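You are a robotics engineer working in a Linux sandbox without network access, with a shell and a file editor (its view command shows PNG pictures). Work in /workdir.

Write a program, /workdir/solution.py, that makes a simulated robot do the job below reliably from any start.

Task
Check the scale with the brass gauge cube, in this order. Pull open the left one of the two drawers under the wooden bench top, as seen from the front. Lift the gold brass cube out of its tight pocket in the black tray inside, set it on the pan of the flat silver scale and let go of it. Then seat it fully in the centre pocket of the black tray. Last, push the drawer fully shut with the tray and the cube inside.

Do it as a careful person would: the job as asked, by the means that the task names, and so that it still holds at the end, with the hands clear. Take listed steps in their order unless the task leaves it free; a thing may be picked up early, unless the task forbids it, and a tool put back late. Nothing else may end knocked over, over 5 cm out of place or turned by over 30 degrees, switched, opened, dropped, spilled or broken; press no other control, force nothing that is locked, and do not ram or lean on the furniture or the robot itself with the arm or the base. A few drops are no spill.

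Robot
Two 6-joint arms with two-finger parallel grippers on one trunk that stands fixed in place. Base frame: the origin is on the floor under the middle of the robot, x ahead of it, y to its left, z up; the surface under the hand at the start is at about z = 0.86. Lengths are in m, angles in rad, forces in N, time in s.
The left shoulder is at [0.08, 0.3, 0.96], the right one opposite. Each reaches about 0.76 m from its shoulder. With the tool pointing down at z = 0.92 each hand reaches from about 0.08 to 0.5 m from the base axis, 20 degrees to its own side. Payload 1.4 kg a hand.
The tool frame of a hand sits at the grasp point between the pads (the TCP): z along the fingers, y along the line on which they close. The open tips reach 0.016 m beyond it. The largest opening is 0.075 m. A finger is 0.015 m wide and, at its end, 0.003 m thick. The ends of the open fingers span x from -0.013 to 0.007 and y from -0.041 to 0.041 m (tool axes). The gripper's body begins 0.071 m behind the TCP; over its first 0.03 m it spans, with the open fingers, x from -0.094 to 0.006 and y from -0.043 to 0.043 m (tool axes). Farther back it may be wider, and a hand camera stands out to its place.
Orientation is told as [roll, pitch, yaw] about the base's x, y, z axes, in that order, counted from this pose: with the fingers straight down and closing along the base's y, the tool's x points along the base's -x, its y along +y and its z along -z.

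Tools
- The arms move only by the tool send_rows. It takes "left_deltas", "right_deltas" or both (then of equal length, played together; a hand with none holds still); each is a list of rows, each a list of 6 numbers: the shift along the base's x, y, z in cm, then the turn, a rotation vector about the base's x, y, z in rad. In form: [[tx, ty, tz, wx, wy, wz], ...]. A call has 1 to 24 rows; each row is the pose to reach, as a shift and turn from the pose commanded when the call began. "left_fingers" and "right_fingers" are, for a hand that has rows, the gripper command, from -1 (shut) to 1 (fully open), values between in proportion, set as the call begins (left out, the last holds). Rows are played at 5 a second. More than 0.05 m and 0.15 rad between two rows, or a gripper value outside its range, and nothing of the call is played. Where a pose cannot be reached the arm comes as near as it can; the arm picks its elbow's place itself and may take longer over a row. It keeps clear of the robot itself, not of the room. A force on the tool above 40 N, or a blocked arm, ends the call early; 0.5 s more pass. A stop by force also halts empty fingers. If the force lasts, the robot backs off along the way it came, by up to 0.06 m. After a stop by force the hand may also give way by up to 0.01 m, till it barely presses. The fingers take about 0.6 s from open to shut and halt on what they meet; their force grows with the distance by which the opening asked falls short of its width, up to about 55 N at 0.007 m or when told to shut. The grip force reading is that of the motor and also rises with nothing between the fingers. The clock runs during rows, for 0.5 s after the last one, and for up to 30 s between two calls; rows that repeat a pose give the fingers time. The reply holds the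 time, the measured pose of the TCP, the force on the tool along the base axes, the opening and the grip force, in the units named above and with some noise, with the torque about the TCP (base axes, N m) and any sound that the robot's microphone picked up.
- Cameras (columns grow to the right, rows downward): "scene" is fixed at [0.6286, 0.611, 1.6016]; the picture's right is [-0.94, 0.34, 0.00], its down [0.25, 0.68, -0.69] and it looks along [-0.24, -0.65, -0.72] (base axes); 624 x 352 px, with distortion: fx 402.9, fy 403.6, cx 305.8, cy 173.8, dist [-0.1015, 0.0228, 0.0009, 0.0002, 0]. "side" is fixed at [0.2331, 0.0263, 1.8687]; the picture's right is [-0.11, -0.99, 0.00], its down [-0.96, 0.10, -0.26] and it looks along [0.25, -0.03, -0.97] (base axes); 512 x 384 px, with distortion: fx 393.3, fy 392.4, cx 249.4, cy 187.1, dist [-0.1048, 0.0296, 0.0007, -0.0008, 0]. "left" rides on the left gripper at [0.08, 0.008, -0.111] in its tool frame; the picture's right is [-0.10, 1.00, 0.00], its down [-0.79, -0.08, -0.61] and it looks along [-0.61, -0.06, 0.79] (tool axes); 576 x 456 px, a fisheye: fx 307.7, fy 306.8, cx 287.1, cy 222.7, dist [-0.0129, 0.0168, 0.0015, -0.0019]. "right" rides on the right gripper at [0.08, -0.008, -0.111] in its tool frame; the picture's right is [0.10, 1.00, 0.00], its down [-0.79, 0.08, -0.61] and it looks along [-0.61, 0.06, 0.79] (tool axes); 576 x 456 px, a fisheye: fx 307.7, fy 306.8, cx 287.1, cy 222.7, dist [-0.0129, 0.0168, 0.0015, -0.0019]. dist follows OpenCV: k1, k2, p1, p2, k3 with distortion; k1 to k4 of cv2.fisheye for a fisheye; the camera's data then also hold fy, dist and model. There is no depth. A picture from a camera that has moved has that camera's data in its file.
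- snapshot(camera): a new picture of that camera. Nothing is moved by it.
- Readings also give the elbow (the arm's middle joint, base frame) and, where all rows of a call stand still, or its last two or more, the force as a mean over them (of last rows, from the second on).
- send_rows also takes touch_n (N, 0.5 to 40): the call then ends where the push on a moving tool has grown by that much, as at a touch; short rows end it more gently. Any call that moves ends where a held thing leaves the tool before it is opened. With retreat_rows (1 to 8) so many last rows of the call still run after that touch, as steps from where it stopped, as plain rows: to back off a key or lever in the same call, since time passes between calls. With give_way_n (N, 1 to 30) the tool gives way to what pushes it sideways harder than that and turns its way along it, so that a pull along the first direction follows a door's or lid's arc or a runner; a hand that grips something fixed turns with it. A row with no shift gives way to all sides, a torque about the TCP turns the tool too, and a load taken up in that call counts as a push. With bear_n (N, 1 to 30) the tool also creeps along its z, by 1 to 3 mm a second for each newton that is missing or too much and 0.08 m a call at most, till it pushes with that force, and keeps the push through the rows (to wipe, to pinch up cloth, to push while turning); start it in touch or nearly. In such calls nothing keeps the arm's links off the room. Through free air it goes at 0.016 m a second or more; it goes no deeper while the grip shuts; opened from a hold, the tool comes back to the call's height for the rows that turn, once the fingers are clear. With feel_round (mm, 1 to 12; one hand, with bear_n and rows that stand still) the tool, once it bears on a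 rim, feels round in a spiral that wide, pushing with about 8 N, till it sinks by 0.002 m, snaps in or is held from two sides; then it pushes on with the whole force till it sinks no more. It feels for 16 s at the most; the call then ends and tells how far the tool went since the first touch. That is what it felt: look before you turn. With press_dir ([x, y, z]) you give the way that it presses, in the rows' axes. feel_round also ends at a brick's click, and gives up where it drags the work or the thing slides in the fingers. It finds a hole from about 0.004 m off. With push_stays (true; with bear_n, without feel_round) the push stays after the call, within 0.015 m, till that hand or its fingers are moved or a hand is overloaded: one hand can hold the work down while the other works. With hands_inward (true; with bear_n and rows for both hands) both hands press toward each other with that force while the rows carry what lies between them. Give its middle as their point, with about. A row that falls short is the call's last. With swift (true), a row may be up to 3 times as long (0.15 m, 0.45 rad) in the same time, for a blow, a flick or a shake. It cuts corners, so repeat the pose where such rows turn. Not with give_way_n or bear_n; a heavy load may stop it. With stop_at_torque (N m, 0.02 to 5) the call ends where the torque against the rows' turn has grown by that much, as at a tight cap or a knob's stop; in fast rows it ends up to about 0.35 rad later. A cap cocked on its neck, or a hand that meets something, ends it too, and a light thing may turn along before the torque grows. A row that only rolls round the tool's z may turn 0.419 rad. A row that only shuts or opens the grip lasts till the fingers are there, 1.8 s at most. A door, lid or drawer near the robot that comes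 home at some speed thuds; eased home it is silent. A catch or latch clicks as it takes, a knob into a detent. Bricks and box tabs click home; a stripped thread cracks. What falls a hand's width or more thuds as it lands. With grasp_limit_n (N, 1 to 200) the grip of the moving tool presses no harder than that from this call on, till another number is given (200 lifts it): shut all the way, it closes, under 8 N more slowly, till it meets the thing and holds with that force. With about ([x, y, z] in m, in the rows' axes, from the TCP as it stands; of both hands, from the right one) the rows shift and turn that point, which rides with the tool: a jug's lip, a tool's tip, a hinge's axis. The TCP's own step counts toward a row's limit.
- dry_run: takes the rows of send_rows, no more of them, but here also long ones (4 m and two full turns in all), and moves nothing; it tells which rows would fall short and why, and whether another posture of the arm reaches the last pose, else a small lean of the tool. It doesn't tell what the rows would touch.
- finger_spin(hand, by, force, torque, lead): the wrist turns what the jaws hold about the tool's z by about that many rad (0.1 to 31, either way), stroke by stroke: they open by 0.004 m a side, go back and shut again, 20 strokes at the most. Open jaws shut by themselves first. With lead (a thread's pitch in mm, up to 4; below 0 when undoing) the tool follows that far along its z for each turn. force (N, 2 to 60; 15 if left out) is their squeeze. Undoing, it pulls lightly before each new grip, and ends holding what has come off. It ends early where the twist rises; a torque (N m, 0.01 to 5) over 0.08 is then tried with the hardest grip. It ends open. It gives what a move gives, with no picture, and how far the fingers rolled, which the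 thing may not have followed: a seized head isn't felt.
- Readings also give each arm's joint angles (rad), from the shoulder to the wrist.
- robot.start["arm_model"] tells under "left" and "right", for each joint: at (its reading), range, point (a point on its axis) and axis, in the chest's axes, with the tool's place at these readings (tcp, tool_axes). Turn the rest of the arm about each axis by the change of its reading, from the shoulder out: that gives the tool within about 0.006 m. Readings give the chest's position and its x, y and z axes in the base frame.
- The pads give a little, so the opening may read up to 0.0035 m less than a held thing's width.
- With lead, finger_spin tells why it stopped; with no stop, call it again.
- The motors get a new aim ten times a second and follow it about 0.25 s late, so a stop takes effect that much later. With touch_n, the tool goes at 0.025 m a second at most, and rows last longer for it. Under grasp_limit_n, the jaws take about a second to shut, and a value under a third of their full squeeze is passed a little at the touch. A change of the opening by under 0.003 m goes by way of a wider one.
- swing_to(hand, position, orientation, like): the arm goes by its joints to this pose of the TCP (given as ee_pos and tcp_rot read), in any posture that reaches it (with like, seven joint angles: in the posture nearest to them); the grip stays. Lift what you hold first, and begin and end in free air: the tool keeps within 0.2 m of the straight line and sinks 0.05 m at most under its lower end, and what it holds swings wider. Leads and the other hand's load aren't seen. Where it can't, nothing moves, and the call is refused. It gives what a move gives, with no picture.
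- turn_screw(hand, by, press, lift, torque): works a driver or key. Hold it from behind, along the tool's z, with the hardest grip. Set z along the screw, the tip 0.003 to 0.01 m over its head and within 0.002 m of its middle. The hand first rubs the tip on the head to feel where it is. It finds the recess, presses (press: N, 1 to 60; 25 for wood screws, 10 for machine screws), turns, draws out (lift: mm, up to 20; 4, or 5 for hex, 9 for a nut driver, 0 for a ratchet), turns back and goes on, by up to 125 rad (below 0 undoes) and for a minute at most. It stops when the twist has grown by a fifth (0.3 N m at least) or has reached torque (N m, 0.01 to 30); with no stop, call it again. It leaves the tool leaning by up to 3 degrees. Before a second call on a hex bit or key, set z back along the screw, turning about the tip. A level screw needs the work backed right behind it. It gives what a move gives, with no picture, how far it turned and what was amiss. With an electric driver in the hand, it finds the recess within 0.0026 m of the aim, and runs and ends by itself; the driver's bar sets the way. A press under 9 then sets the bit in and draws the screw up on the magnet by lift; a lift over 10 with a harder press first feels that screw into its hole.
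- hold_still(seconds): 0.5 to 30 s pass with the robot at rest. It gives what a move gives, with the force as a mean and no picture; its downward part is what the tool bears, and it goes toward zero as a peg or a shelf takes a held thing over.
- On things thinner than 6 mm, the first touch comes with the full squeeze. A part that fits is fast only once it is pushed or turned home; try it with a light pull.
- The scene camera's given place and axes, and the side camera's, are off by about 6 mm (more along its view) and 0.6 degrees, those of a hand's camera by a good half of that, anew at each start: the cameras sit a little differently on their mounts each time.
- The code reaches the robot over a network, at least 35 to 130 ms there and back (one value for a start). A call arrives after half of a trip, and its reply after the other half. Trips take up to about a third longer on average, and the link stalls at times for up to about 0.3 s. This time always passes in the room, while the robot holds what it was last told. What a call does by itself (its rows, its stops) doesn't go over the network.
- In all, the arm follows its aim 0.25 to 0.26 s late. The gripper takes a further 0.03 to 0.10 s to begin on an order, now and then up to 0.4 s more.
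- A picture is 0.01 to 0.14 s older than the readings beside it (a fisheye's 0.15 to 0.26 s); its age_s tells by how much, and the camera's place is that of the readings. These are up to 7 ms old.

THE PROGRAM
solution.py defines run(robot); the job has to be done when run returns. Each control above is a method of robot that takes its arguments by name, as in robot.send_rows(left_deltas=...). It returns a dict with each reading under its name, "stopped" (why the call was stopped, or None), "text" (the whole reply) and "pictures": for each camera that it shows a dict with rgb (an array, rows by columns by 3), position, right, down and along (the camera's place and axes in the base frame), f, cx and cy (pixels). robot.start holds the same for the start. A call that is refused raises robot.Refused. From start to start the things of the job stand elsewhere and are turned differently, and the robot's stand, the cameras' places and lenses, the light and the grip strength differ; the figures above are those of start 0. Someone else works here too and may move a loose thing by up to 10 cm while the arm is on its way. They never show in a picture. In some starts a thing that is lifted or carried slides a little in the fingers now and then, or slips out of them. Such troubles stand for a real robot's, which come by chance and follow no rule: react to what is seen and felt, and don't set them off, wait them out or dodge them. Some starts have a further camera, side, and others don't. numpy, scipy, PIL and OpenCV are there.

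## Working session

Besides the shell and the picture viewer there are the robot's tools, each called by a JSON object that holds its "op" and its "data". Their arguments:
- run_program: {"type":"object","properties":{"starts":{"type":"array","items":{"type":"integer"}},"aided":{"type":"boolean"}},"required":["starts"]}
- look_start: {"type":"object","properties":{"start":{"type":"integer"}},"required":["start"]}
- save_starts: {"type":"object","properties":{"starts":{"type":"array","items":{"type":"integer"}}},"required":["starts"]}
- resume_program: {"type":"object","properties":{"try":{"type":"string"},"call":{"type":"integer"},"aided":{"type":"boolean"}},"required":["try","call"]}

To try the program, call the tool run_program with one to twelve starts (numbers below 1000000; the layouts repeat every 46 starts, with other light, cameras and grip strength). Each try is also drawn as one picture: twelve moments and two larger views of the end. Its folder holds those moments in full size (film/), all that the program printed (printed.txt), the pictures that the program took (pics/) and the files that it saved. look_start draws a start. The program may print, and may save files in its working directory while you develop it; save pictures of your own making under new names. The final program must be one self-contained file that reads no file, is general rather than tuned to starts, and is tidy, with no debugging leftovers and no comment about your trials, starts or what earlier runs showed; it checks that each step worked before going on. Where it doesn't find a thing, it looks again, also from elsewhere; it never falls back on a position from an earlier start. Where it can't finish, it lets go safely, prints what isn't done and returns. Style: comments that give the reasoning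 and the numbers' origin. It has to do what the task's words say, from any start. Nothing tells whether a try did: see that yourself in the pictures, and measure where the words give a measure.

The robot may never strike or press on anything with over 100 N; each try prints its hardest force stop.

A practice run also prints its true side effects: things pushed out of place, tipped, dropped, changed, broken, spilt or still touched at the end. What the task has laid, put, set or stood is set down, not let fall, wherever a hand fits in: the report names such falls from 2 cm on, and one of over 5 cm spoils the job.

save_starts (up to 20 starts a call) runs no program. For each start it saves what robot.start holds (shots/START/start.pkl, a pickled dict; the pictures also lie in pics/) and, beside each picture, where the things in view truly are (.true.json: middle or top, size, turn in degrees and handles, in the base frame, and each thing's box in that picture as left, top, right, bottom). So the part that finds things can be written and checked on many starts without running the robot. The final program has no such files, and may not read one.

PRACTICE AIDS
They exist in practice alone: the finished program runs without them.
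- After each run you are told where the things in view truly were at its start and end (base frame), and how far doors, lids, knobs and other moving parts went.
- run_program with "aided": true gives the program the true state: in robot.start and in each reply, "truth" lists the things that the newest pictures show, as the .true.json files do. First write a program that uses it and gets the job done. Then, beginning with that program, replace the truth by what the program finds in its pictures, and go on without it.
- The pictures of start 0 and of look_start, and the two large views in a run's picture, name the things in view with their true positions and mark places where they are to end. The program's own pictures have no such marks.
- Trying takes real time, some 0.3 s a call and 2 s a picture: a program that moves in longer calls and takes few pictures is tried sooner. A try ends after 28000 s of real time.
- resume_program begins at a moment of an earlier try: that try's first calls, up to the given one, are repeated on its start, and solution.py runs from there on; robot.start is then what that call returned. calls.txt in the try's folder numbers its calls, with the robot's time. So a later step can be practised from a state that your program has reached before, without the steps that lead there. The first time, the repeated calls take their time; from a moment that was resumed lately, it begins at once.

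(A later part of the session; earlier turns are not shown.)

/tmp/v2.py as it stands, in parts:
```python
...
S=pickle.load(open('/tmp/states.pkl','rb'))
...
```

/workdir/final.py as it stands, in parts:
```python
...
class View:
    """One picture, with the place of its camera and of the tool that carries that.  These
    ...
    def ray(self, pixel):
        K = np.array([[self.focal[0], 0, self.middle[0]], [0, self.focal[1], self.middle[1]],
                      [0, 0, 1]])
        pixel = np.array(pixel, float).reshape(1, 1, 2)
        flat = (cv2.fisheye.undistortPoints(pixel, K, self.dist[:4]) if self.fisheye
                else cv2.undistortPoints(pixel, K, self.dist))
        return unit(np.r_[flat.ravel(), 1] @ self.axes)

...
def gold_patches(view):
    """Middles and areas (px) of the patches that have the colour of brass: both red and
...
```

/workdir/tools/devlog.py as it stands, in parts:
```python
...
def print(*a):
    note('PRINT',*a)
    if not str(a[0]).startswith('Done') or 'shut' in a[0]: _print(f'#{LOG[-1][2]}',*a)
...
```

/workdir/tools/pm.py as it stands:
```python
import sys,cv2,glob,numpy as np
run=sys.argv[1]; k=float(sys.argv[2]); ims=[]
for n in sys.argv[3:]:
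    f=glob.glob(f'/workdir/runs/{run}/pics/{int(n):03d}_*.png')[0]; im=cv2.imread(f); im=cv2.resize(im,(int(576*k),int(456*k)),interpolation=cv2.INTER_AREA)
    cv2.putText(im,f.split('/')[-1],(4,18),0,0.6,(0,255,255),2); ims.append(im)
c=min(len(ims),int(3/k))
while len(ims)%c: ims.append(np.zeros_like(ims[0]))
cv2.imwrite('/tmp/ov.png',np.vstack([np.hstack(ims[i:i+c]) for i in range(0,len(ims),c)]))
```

View /tmp/m.png

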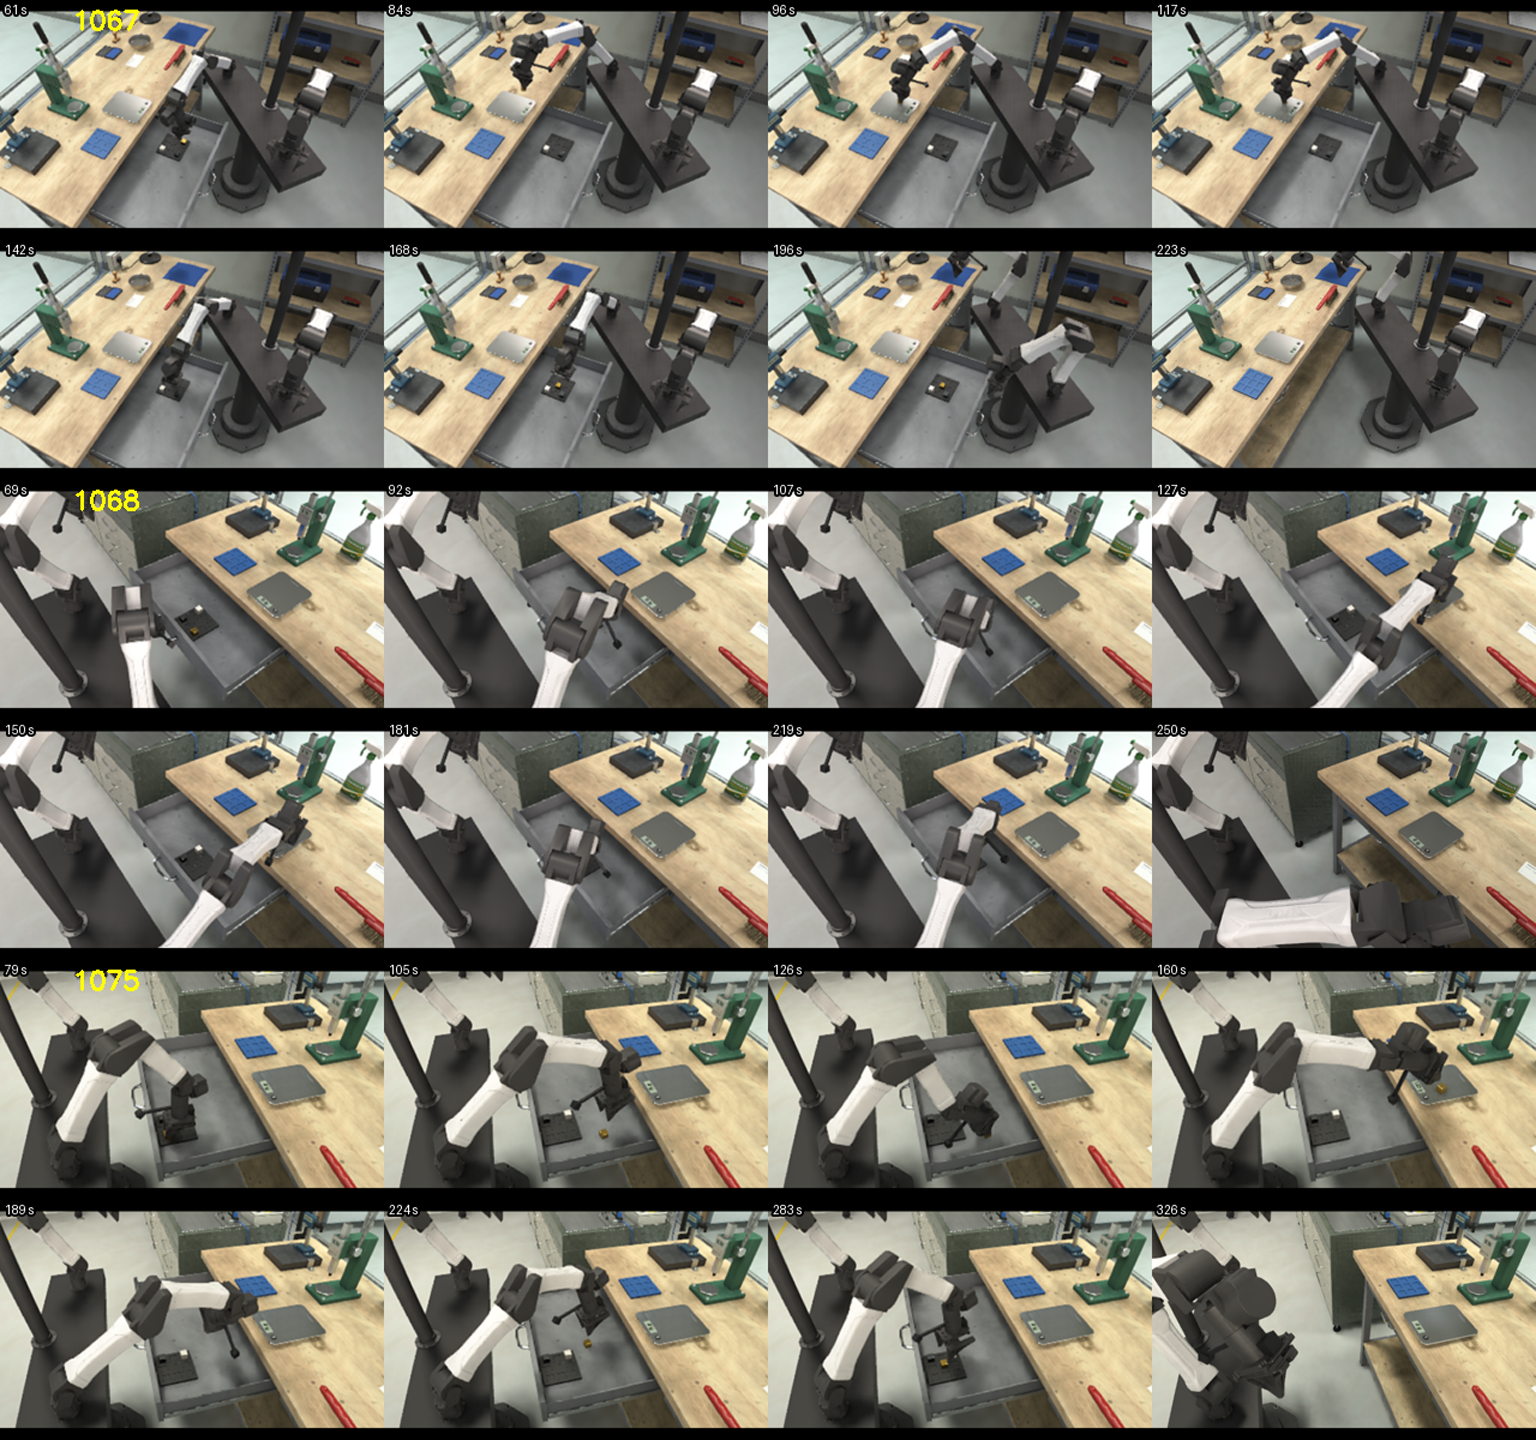

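{"op": "run_program", "data": {"starts": [1078,1079,1080,1081,1082,1083,1084,1085,1086,1087,1088,1089], "aided": false}}

```text
start 1078: the program ran to its end; ended at 204 s after 130 calls; force stops 0; side effects: none; picture: runs/057_start1078/film.png
truly, at the start (base frame, m): left inspection bench drawer middle [0.851, -0.237, 0.737], slid to 0.0 (shut 0.0, open 0.445); parts scale pan top [0.684, -0.331, 0.878], turned -135.0 degrees; hand brush middle [0.318, -0.573, 0.899], turned -132.0 degrees; right inspection bench drawer middle [0.35, -0.738, 0.737], slid to 0.0 (shut 0.0, open 0.445); inspection card middle [0.537, -0.707, 0.86], turned -131.0 degrees; parts scale tare button middle [0.572, -0.296, 0.879], slid to -0.0 (shut 0.0, open 0.002); microfibre cloth middle [0.131, -0.883, 0.863]
truly, at the end (base frame, m): left inspection bench drawer middle [0.851, -0.237, 0.737], slid to -0.0 (shut 0.0, open 0.445); parts scale pan top [0.684, -0.331, 0.878], turned -135.0 degrees; hand brush middle [0.318, -0.573, 0.899], turned -132.0 degrees; parts scale tare button middle [0.572, -0.296, 0.879], slid to -0.0 (shut 0.0, open 0.002)
truly, parts that move: left inspection bench drawer slides from 0 (shut) to 445 (open) mm: 0 at the start, 0 to 412.7 on the way, -0 at the end; right inspection bench drawer slides from 0 (shut) to 445 (open) mm: 0 at the start, 0 to 0 on the way, 0 at the end; parts scale tare button slides from 0 (shut) to 2 (open) mm: -0 at the start, -0 to -0 on the way, -0 at the end; press ram slides from 0 (shut) to 38 (open) mm: -0 at the start, -0 to -0 on the way, -0 at the end; press lever turns from 0 (shut) to 90 (open) degrees: -0 at the start, -0 to -0 on the way, -0 at the end
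Done: open the left drawer.
Setback: the right arm finds no free way.
Done: set the cube on the scale.
Done: seat the cube in the centre pocket.
Done: shut the drawer.

start 1079: the program ran to its end; ended at 236 s after 151 calls; force stops 0; side effects: none; picture: runs/057_start1079/film.png
truly, at the start (base frame, m): left inspection bench drawer middle [0.819, -0.016, 0.737], slid to 0.0 (shut 0.0, open 0.445); parts scale pan top [0.768, -0.2, 0.878], turned -90.0 degrees
truly, at the end (base frame, m): left inspection bench drawer middle [0.819, -0.016, 0.737], slid to -0.0 (shut 0.0, open 0.445); parts scale pan top [0.768, -0.2, 0.878], turned -90.0 degrees
truly, parts that move: left inspection bench drawer slides from 0 (shut) to 445 (open) mm: 0 at the start, 0 to 351 on the way, -0 at the end; parts scale tare button slides from 0 (shut) to 2 (open) mm: -0 at the start, -0 to -0 on the way, -0 at the end; press ram slides from 0 (shut) to 38 (open) mm: -0 at the start, -0 to -0 on the way, -0 at the end; press lever turns from 0 (shut) to 90 (open) degrees: -0 at the start, -0 to -0 on the way, -0 at the end
Done: open the left drawer.
Done: set the cube on the scale.
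Done: seat the cube in the centre pocket.
Done: shut the drawer.

start 1080: the program ran to its end; ended at 284 s after 198 calls; force stops 0; side effects: none; picture: runs/057_start1080/film.png
truly, at the start (base frame, m): left inspection bench drawer middle [0.869, 0.034, 0.737], slid to 0.0 (shut 0.0, open 0.445); parts scale pan top [0.818, -0.15, 0.878], turned -90.0 degrees; parts scale tare button middle [0.714, -0.205, 0.879], slid to -0.0 (shut 0.0, open 0.002)
truly, at the end (base frame, m): left inspection bench drawer middle [0.869, 0.034, 0.737], slid to -0.0 (shut 0.0, open 0.445); brass cube middle [0.842, -0.086, 0.727], turned 90.0 degrees; parts scale pan top [0.818, -0.15, 0.878], turned -90.0 degrees; black sample tray middle centre pocket top [0.844, -0.084, 0.715], turned -90.0 degrees
truly, parts that move: left inspection bench drawer slides from 0 (shut) to 445 (open) mm: 0 at the start, 0 to 395.9 on the way, -0 at the end; parts scale tare button slides from 0 (shut) to 2 (open) mm: -0 at the start, -0 to -0 on the way, -0 at the end; press ram slides from 0 (shut) to 38 (open) mm: -0 at the start, -0 to -0 on the way, -0 at the end
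Done: open the left drawer.
Done: set the cube on the scale.
Done: seat the cube in the centre pocket.
Done: shut the drawer.

start 1081: the program ran to its end; ended at 191 s after 113 calls; force stops 0; side effects: none; picture: runs/057_start1081/film.png
truly, at the start (base frame, m): left inspection bench drawer middle [0.78, -0.167, 0.737], slid to 0.0 (shut 0.0, open 0.445); parts scale pan top [0.614, -0.26, 0.878], turned -135.0 degrees; parts scale tare button middle [0.501, -0.226, 0.879], slid to -0.0 (shut 0.0, open 0.002); parts scale middle [0.601, -0.247, 0.869], turned -135.0 degrees; hand brush middle [0.247, -0.502, 0.899], turned -132.0 degrees; inspection card middle [0.467, -0.636, 0.86], turned -131.0 degrees; right inspection bench drawer middle [0.28, -0.667, 0.737], slid to 0.0 (shut 0.0, open 0.445); blue cube tray middle [0.771, -0.064, 0.865], turned -135.0 degrees
truly, at the end (base frame, m): left inspection bench drawer middle [0.78, -0.167, 0.737], slid to -0.0 (shut 0.0, open 0.445); parts scale pan top [0.614, -0.26, 0.878], turned -135.0 degrees; hand brush middle [0.247, -0.502, 0.899], turned -132.0 degrees; inspection card middle [0.467, -0.636, 0.86], turned -131.0 degrees; parts scale tare button middle [0.501, -0.226, 0.879], slid to -0.0 (shut 0.0, open 0.002); right inspection bench drawer middle [0.28, -0.667, 0.737], slid to 0.0 (shut 0.0, open 0.445); reject dish middle [0.396, -0.792, 0.881], turned -135.0 degrees
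truly, parts that move: left inspection bench drawer slides from 0 (shut) to 445 (open) mm: 0 at the start, 0 to 342.3 on the way, -0 at the end; parts scale tare button slides from 0 (shut) to 2 (open) mm: -0 at the start, -0 to -0 on the way, -0 at the end; right inspection bench drawer slides from 0 (shut) to 445 (open) mm: 0 at the start, 0 to 0 on the way, 0 at the end; press ram slides from 0 (shut) to 38 (open) mm: -0 at the start, -0 to -0 on the way, -0 at the end; press lever turns from 0 (shut) to 90 (open) degrees: -0 at the start, -0 to -0 on the way, -0 at the end
Done: open the left drawer.
Done: set the cube on the scale.
Done: seat the cube in the centre pocket.
Done: shut the drawer.

start 1082: the program ran to its end; ended at 206 s after 123 calls; force stops 2, the hardest at 40 N; side effects: none; picture: runs/057_start1082/film.png
truly, at the start (base frame, m): left inspection bench drawer middle [0.851, -0.167, 0.737], slid to 0.0 (shut 0.0, open 0.445); parts scale pan top [0.684, -0.26, 0.878], turned -135.0 degrees; parts scale tare button middle [0.572, -0.226, 0.879], slid to -0.0 (shut 0.0, open 0.002); hand brush middle [0.318, -0.502, 0.899], turned -132.0 degrees
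truly, at the end (base frame, m): left inspection bench drawer middle [0.851, -0.167, 0.737], slid to -0.0 (shut 0.0, open 0.445); parts scale pan top [0.684, -0.26, 0.878], turned -135.0 degrees; hand brush middle [0.318, -0.502, 0.899], turned -132.0 degrees; inspection card middle [0.537, -0.636, 0.86], turned -131.0 degrees; right inspection bench drawer middle [0.35, -0.667, 0.737], slid to 0.0 (shut 0.0, open 0.445)
truly, parts that move: left inspection bench drawer slides from 0 (shut) to 445 (open) mm: 0 at the start, 0 to 425.3 on the way, -0 at the end; parts scale tare button slides from 0 (shut) to 2 (open) mm: -0 at the start, -0 to -0 on the way, -0 at the end; right inspection bench drawer slides from 0 (shut) to 445 (open) mm: 0 at the start, 0 to 0 on the way, 0 at the end; press ram slides from 0 (shut) to 38 (open) mm: -0 at the start, -0 to -0 on the way, -0 at the end; press lever turns from 0 (shut) to 90 (open) degrees: -0 at the start, -0 to -0 on the way, -0 at the end
Done: open the left drawer.
Done: set the cube on the scale.
Done: seat the cube in the centre pocket.
Done: shut the drawer.

start 1083: the program ran to its end; ended at 252 s after 166 calls; force stops 0; side effects: none; picture: runs/057_start1083/film.png
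truly, at the start (base frame, m): left inspection bench drawer middle [0.851, -0.167, 0.737], slid to 0.0 (shut 0.0, open 0.445); parts scale pan top [0.684, -0.26, 0.878], turned -135.0 degrees; parts scale tare button middle [0.572, -0.226, 0.879], slid to -0.0 (shut 0.0, open 0.002); hand brush middle [0.318, -0.502, 0.899], turned -132.0 degrees; parts scale middle [0.672, -0.247, 0.869], turned -135.0 degrees; inspection card middle [0.537, -0.636, 0.86], turned -131.0 degrees; right inspection bench drawer middle [0.35, -0.667, 0.737], slid to 0.0 (shut 0.0, open 0.445)
truly, at the end (base frame, m): left inspection bench drawer middle [0.851, -0.167, 0.737], slid to -0.0 (shut 0.0, open 0.445); brass cube middle [0.789, -0.177, 0.727], turned -42.0 degrees; parts scale pan top [0.684, -0.26, 0.878], turned -135.0 degrees; black sample tray middle centre pocket top [0.788, -0.177, 0.715], turned -133.0 degrees; hand brush middle [0.318, -0.502, 0.899], turned -132.0 degrees; inspection card middle [0.537, -0.636, 0.86], turned -131.0 degrees
truly, parts that move: left inspection bench drawer slides from 0 (shut) to 445 (open) mm: 0 at the start, 0 to 436.9 on the way, -0 at the end; parts scale tare button slides from 0 (shut) to 2 (open) mm: -0 at the start, -0 to -0 on the way, -0 at the end; right inspection bench drawer slides from 0 (shut) to 445 (open) mm: 0 at the start, 0 to 0 on the way, 0 at the end; press ram slides from 0 (shut) to 38 (open) mm: -0 at the start, -0 to -0 on the way, -0 at the end; press lever turns from 0 (shut) to 90 (open) degrees: -0 at the start, -0 to -0 on the way, -0 at the end
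Done: open the left drawer.
Done: set the cube on the scale.
Done: seat the cube in the centre pocket.
Done: shut the drawer.

start 1084: the program ran to its end; ended at 247 s after 153 calls; force stops 0; side effects: none; picture: runs/057_start1084/film.png
truly, at the start (base frame, m): left inspection bench drawer middle [0.819, -0.016, 0.737], slid to 0.0 (shut 0.0, open 0.445); parts scale pan top [0.768, -0.2, 0.878], turned -90.0 degrees; parts scale tare button middle [0.664, -0.255, 0.879], slid to -0.0 (shut 0.0, open 0.002)
truly, at the end (base frame, m): left inspection bench drawer middle [0.819, -0.016, 0.737], slid to -0.0 (shut 0.0, open 0.445); brass cube middle [0.794, -0.074, 0.727], turned -89.0 degrees; parts scale pan top [0.768, -0.2, 0.878], turned -90.0 degrees; black sample tray middle centre pocket top [0.796, -0.074, 0.715], turned -90.0 degrees
truly, parts that move: left inspection bench drawer slides from 0 (shut) to 445 (open) mm: 0 at the start, 0 to 360.7 on the way, -0 at the end; parts scale tare button slides from 0 (shut) to 2 (open) mm: -0 at the start, -0 to -0 on the way, -0 at the end; press ram slides from 0 (shut) to 38 (open) mm: -0 at the start, -0 to -0 on the way, -0 at the end; press lever turns from 0 (shut) to 90 (open) degrees: -0 at the start, -0 to -0 on the way, -0 at the end
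Done: open the left drawer.
Done: set the cube on the scale.
Done: seat the cube in the centre pocket.
Done: shut the drawer.

start 1085: the program ran to its end; ended at 264 s after 171 calls; force stops 0; side effects: none; picture: runs/057_start1085/film.png
truly, at the start (base frame, m): left inspection bench drawer middle [0.816, -0.131, 0.737], slid to 0.0 (shut 0.0, open 0.445); parts scale pan top [0.649, -0.225, 0.878], turned -135.0 degrees; parts scale tare button middle [0.537, -0.19, 0.879], slid to -0.0 (shut 0.0, open 0.002); hand brush middle [0.283, -0.467, 0.899], turned -132.0 degrees; parts scale middle [0.636, -0.212, 0.869], turned -135.0 degrees; inspection card middle [0.502, -0.601, 0.86], turned -131.0 degrees; right inspection bench drawer middle [0.315, -0.632, 0.737], slid to 0.0 (shut 0.0, open 0.445)
truly, at the end (base frame, m): left inspection bench drawer middle [0.816, -0.131, 0.737], slid to -0.0 (shut 0.0, open 0.445); parts scale pan top [0.649, -0.225, 0.878], turned -135.0 degrees; hand brush middle [0.283, -0.467, 0.899], turned -132.0 degrees; inspection card middle [0.502, -0.601, 0.86], turned -131.0 degrees; right inspection bench drawer middle [0.315, -0.632, 0.737], slid to 0.0 (shut 0.0, open 0.445); reject dish middle [0.431, -0.757, 0.881], turned -135.0 degrees; microfibre cloth middle [0.096, -0.777, 0.863]
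truly, parts that move: left inspection bench drawer slides from 0 (shut) to 445 (open) mm: 0 at the start, 0 to 401 on the way, -0 at the end; parts scale tare button slides from 0 (shut) to 2 (open) mm: -0 at the start, -0 to -0 on the way, -0 at the end; right inspection bench drawer slides from 0 (shut) to 445 (open) mm: 0 at the start, 0 to 0 on the way, 0 at the end; press ram slides from 0 (shut) to 38 (open) mm: -0 at the start, -0 to -0 on the way, -0 at the end; press lever turns from 0 (shut) to 90 (open) degrees: -0 at the start, -0 to -0 on the way, -0 at the end
Done: open the left drawer.
Setback: the cube has slipped out of the fingers.
Done: set the cube on the scale.
Done: seat the cube in the centre pocket.
Done: shut the drawer.

start 1086: the program ran to its end; ended at 222 s after 142 calls; force stops 0; side effects: none; picture: runs/057_start1086/film.png
truly, at the start (base frame, m): left inspection bench drawer middle [0.819, -0.116, 0.737], slid to 0.0 (shut 0.0, open 0.445); parts scale pan top [0.768, -0.3, 0.878], turned -90.0 degrees; parts scale tare button middle [0.664, -0.355, 0.879], slid to -0.0 (shut 0.0, open 0.002)
truly, at the end (base frame, m): left inspection bench drawer middle [0.819, -0.116, 0.737], slid to -0.0 (shut 0.0, open 0.445); parts scale pan top [0.768, -0.3, 0.878], turned -90.0 degrees
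truly, parts that move: left inspection bench drawer slides from 0 (shut) to 445 (open) mm: 0 at the start, 0 to 377.1 on the way, -0 at the end; parts scale tare button slides from 0 (shut) to 2 (open) mm: -0 at the start, -0 to -0 on the way, -0 at the end; press ram slides from 0 (shut) to 38 (open) mm: -0 at the start, -0 to -0 on the way, -0 at the end; press lever turns from 0 (shut) to 90 (open) degrees: -0 at the start, -0 to -0 on the way, -0 at the end
Done: open the left drawer.
Done: set the cube on the scale.
Done: seat the cube in the centre pocket.
Done: shut the drawer.

start 1087: the program ran to its end; ended at 229 s after 134 calls; force stops 0; side effects: none; picture: runs/057_start1087/film.png
truly, at the start (base frame, m): left inspection bench drawer middle [0.78, -0.237, 0.737], slid to 0.0 (shut 0.0, open 0.445); parts scale pan top [0.614, -0.331, 0.878], turned -135.0 degrees; hand brush middle [0.247, -0.573, 0.899], turned -132.0 degrees; inspection card middle [0.467, -0.707, 0.86], turned -131.0 degrees; parts scale tare button middle [0.501, -0.296, 0.879], slid to -0.0 (shut 0.0, open 0.002); right inspection bench drawer middle [0.28, -0.738, 0.737], slid to 0.0 (shut 0.0, open 0.445); reject dish middle [0.396, -0.863, 0.881], turned -135.0 degrees; microfibre cloth middle [0.06, -0.883, 0.863]
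truly, at the end (base frame, m): left inspection bench drawer middle [0.78, -0.237, 0.737], slid to 0.0 (shut 0.0, open 0.445); brass cube middle [0.773, -0.439, 0.727], turned -135.0 degrees; parts scale pan top [0.614, -0.331, 0.878], turned -135.0 degrees; hand brush middle [0.247, -0.573, 0.899], turned -132.0 degrees; parts scale tare button middle [0.501, -0.296, 0.879], slid to -0.0 (shut 0.0, open 0.002); inspection card middle [0.467, -0.707, 0.86], turned -131.0 degrees; parts scale middle [0.601, -0.318, 0.869], turned -135.0 degrees
truly, parts that move: left inspection bench drawer slides from 0 (shut) to 445 (open) mm: 0 at the start, 0 to 380 on the way, 0 at the end; parts scale tare button slides from 0 (shut) to 2 (open) mm: -0 at the start, -0 to -0 on the way, -0 at the end; right inspection bench drawer slides from 0 (shut) to 445 (open) mm: 0 at the start, 0 to 0 on the way, 0 at the end; press ram slides from 0 (shut) to 38 (open) mm: -0 at the start, -0 to -0 on the way, -0 at the end; press lever turns from 0 (shut) to 90 (open) degrees: -0 at the start, -0 to -0 on the way, -0 at the end
Done: open the left drawer.
Done: set the cube on the scale.
Done: seat the cube in the centre pocket.
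Done: shut the drawer.

start 1088: the program ran to its end; ended at 243 s after 158 calls; force stops 0; side effects: none; picture: runs/057_start1088/film.png
truly, at the start (base frame, m): left inspection bench drawer middle [0.78, -0.167, 0.737], slid to 0.0 (shut 0.0, open 0.445); parts scale pan top [0.614, -0.26, 0.878], turned -135.0 degrees; parts scale tare button middle [0.501, -0.226, 0.879], slid to -0.0 (shut 0.0, open 0.002); parts scale middle [0.601, -0.247, 0.869], turned -135.0 degrees; hand brush middle [0.247, -0.502, 0.899], turned -132.0 degrees; inspection card middle [0.467, -0.636, 0.86], turned -131.0 degrees; right inspection bench drawer middle [0.28, -0.667, 0.737], slid to 0.0 (shut 0.0, open 0.445); blue cube tray middle [0.771, -0.064, 0.865], turned -135.0 degrees
truly, at the end (base frame, m): left inspection bench drawer middle [0.78, -0.167, 0.737], slid to -0.0 (shut 0.0, open 0.445); brass cube middle [0.773, -0.128, 0.727], turned -45.0 degrees; parts scale pan top [0.614, -0.26, 0.878], turned -135.0 degrees; hand brush middle [0.247, -0.502, 0.899], turned -132.0 degrees; inspection card middle [0.467, -0.636, 0.86], turned -131.0 degrees; parts scale tare button middle [0.501, -0.226, 0.879], slid to -0.0 (shut 0.0, open 0.002); right inspection bench drawer middle [0.28, -0.667, 0.737], slid to 0.0 (shut 0.0, open 0.445); reject dish middle [0.396, -0.792, 0.881], turned -135.0 degrees
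truly, parts that move: left inspection bench drawer slides from 0 (shut) to 445 (open) mm: 0 at the start, 0 to 375.3 on the way, -0 at the end; parts scale tare button slides from 0 (shut) to 2 (open) mm: -0 at the start, -0 to -0 on the way, -0 at the end; right inspection bench drawer slides from 0 (shut) to 445 (open) mm: 0 at the start, 0 to 0 on the way, 0 at the end; press ram slides from 0 (shut) to 38 (open) mm: -0 at the start, -0 to -0 on the way, -0 at the end; press lever turns from 0 (shut) to 90 (open) degrees: -0 at the start, -0 to -0 on the way, -0 at the end
Done: open the left drawer.
Done: set the cube on the scale.
Done: seat the cube in the centre pocket.
Done: shut the drawer.

start 1089: the program ran to its end; ended at 289 s after 200 calls; force stops 0; side effects: none; picture: runs/057_start1089/film.png
truly, at the start (base frame, m): left inspection bench drawer middle [0.869, 0.034, 0.737], slid to 0.0 (shut 0.0, open 0.445); parts scale pan top [0.818, -0.15, 0.878], turned -90.0 degrees; parts scale tare button middle [0.714, -0.205, 0.879], slid to -0.0 (shut 0.0, open 0.002)
truly, at the end (base frame, m): left inspection bench drawer middle [0.869, 0.034, 0.737], slid to -0.0 (shut 0.0, open 0.445); parts scale pan top [0.818, -0.15, 0.878], turned -90.0 degrees
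truly, parts that move: left inspection bench drawer slides from 0 (shut) to 445 (open) mm: 0 at the start, 0 to 427.5 on the way, -0 at the end; parts scale tare button slides from 0 (shut) to 2 (open) mm: -0 at the start, -0 to -0 on the way, -0 at the end; press ram slides from 0 (shut) to 38 (open) mm: -0 at the start, -0 to -0 on the way, -0 at the end; right inspection bench drawer slides from 0 (shut) to 445 (open) mm: 0 at the start, 0 to 0 on the way, 0 at the end
Done: open the left drawer.
Done: set the cube on the scale.
Done: seat the cube in the centre pocket.
Done: shut the drawer.
```

```bash
cd /workdir && cat > tools/panviews.py <<'EOF'
import sys,glob,json,cv2,numpy as np,os
sys.path.insert(0,'/workdir')
import final as S
def load(f):
    d=json.load(open(f[:-4]+'.json')); d['rgb']=cv2.imread(f)[...,::-1]; return d
tiles=[]
for run in sorted(sum([glob.glob(f'/workdir/runs/{a}*') for a in sys.argv[1:]],[])):
    fs=sorted(glob.glob(run+'/pics/*.png'),key=lambda f:int(os.path.basename(f).split('_')[0]))
    got=[]
    for f in fs:
        if 'scene' in f or 'side' in f: continue
        d=load(f)
        if d['position'][2]<0.9: continue
        v=S.View(d)
        for c,a in S.gold_patches(v):
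            r=np.sqrt(1.5/a)*307*0.025
            P=v.eye+r*v.ray(c)
            if 0.18<r<0.36 and abs(P[2]-0.89)<0.05 and abs(c[0]-288)<160 and 20<c[1]<200:
                got.append((min(c[1],110)+100*r,f))
    if not got: print('none',run); continue
    f=max(got)[1]
    im=cv2.resize(cv2.imread(f)[:300,48:528],(380,238),interpolation=cv2.INTER_AREA)
    cv2.putText(im,run.split('start')[-1]+' '+os.path.basename(f),(4,230),0,0.55,(0,0,255),2); tiles.append(im)
for k in range(0,len(tiles),12):
    t=tiles[k:k+12]
    while len(t)%4: t.append(np.zeros_like(t[0]))
    cv2.imwrite(f'/tmp/pan{k//12}.png',np.vstack([np.hstack(t[i:i+4]) for i in range(0,len(t),4)]))
EOF
python3 tools/panviews.py 057_; python3 tools/endviews.py 057_
```

```text
(no output)
```

View /tmp/pan0.png

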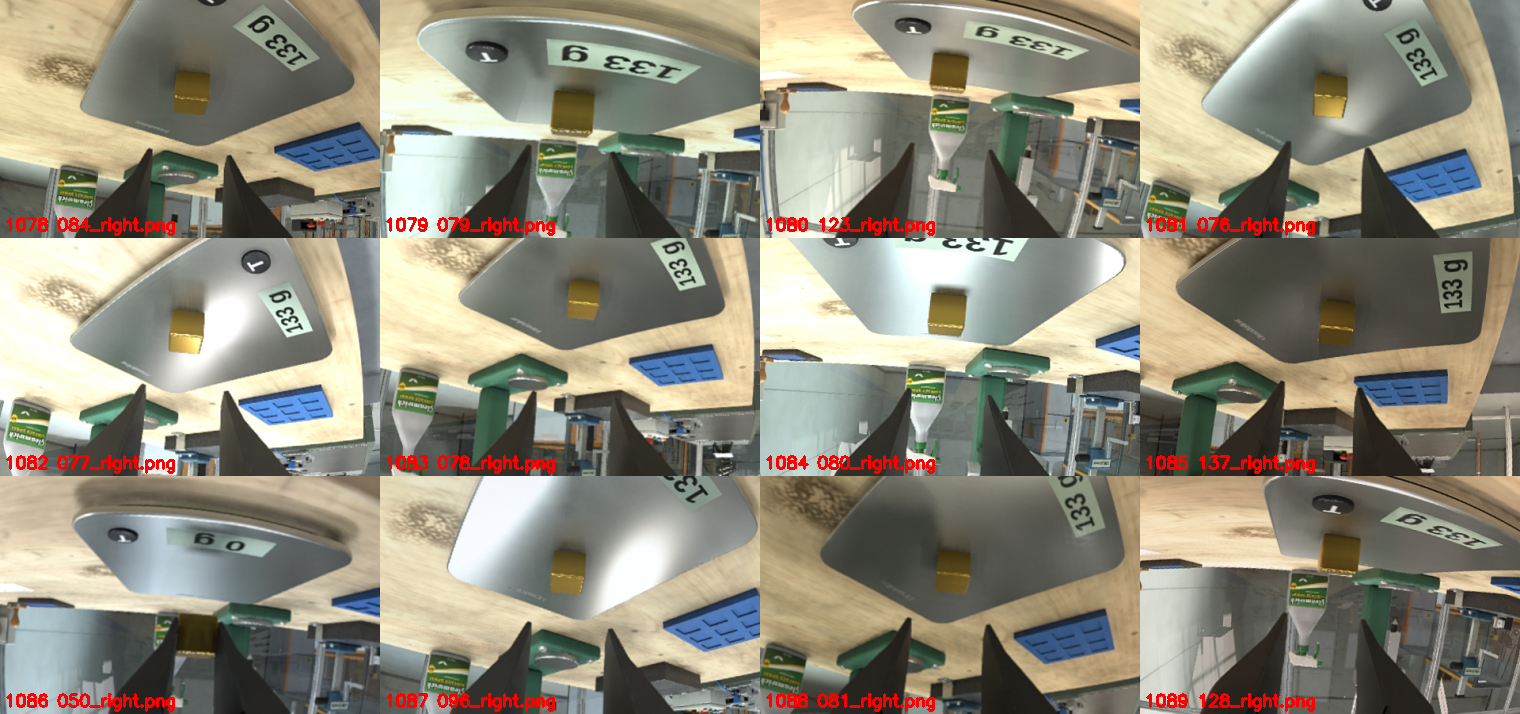

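View /tmp/end0.png

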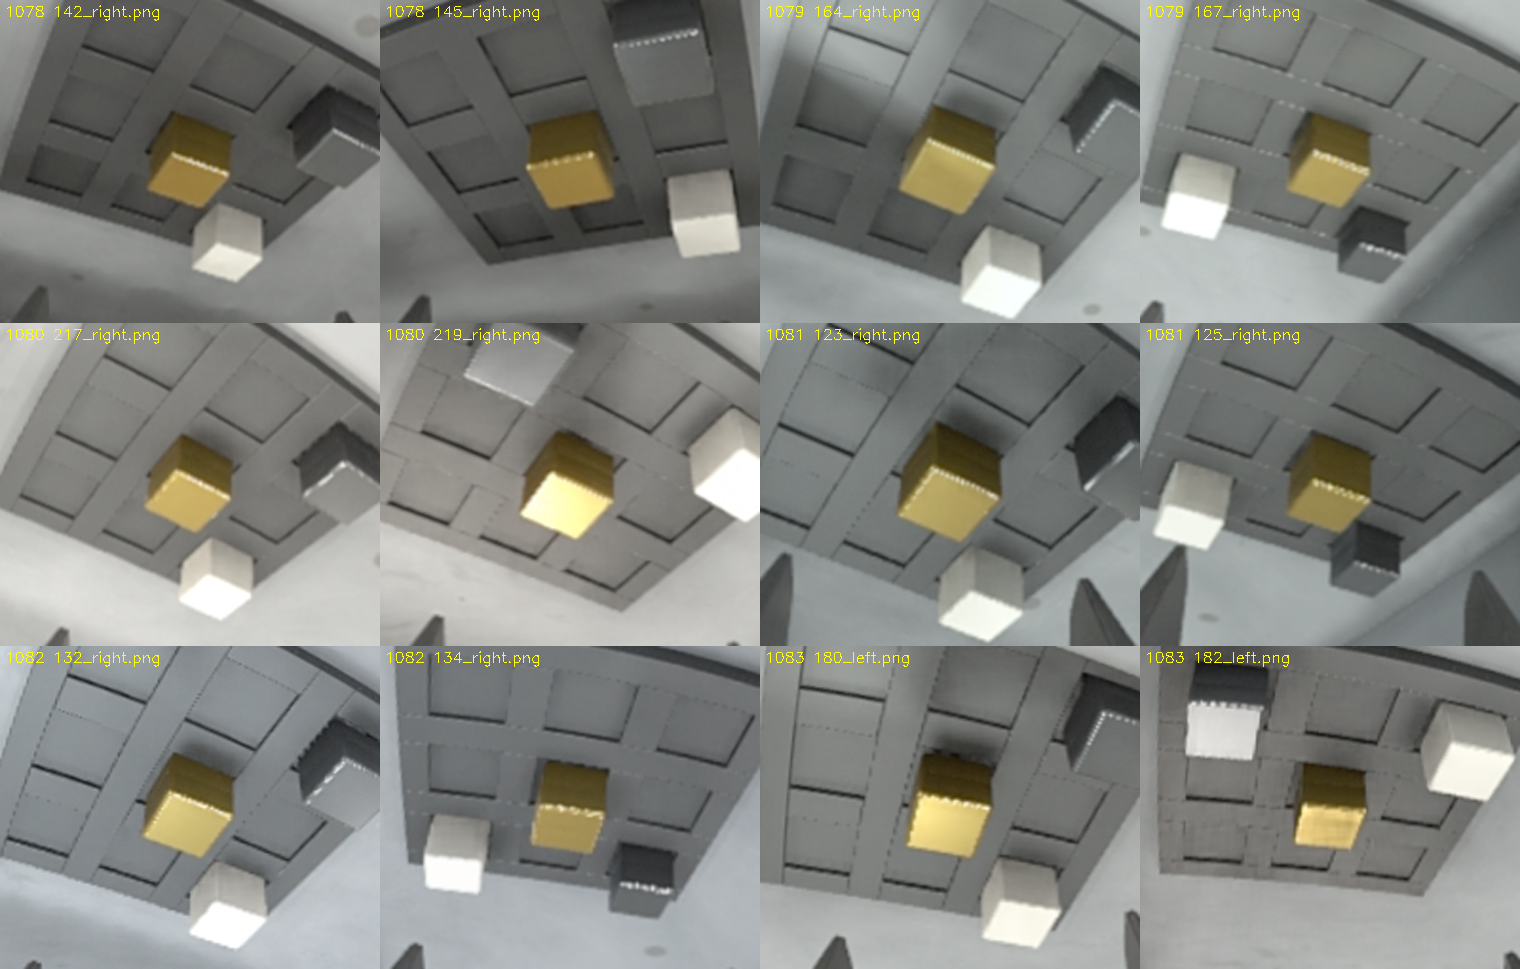

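View /tmp/end1.png

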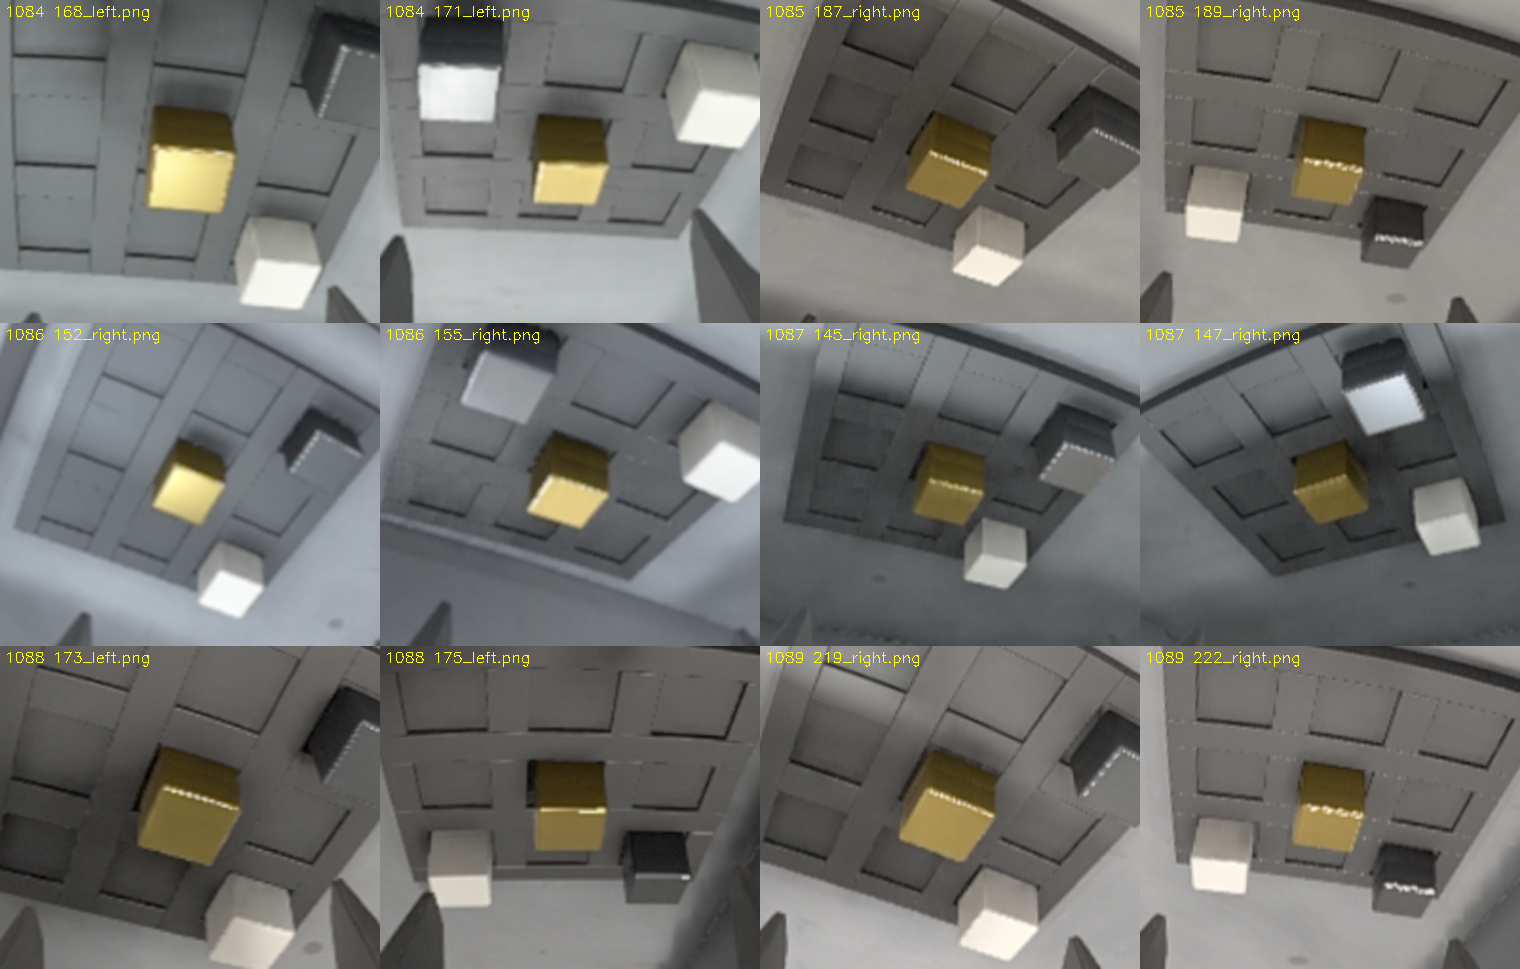

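```bash
cd /workdir && python3 tools/pm.py 057_start1086 0.5 $(ls runs/057_start1086/pics/*.png | xargs -n1 basename | cut -c1-3 | awk '$1+0>58 && $1+0<84 {print $1+0}' | head -6)
```

```text
(no output)
```

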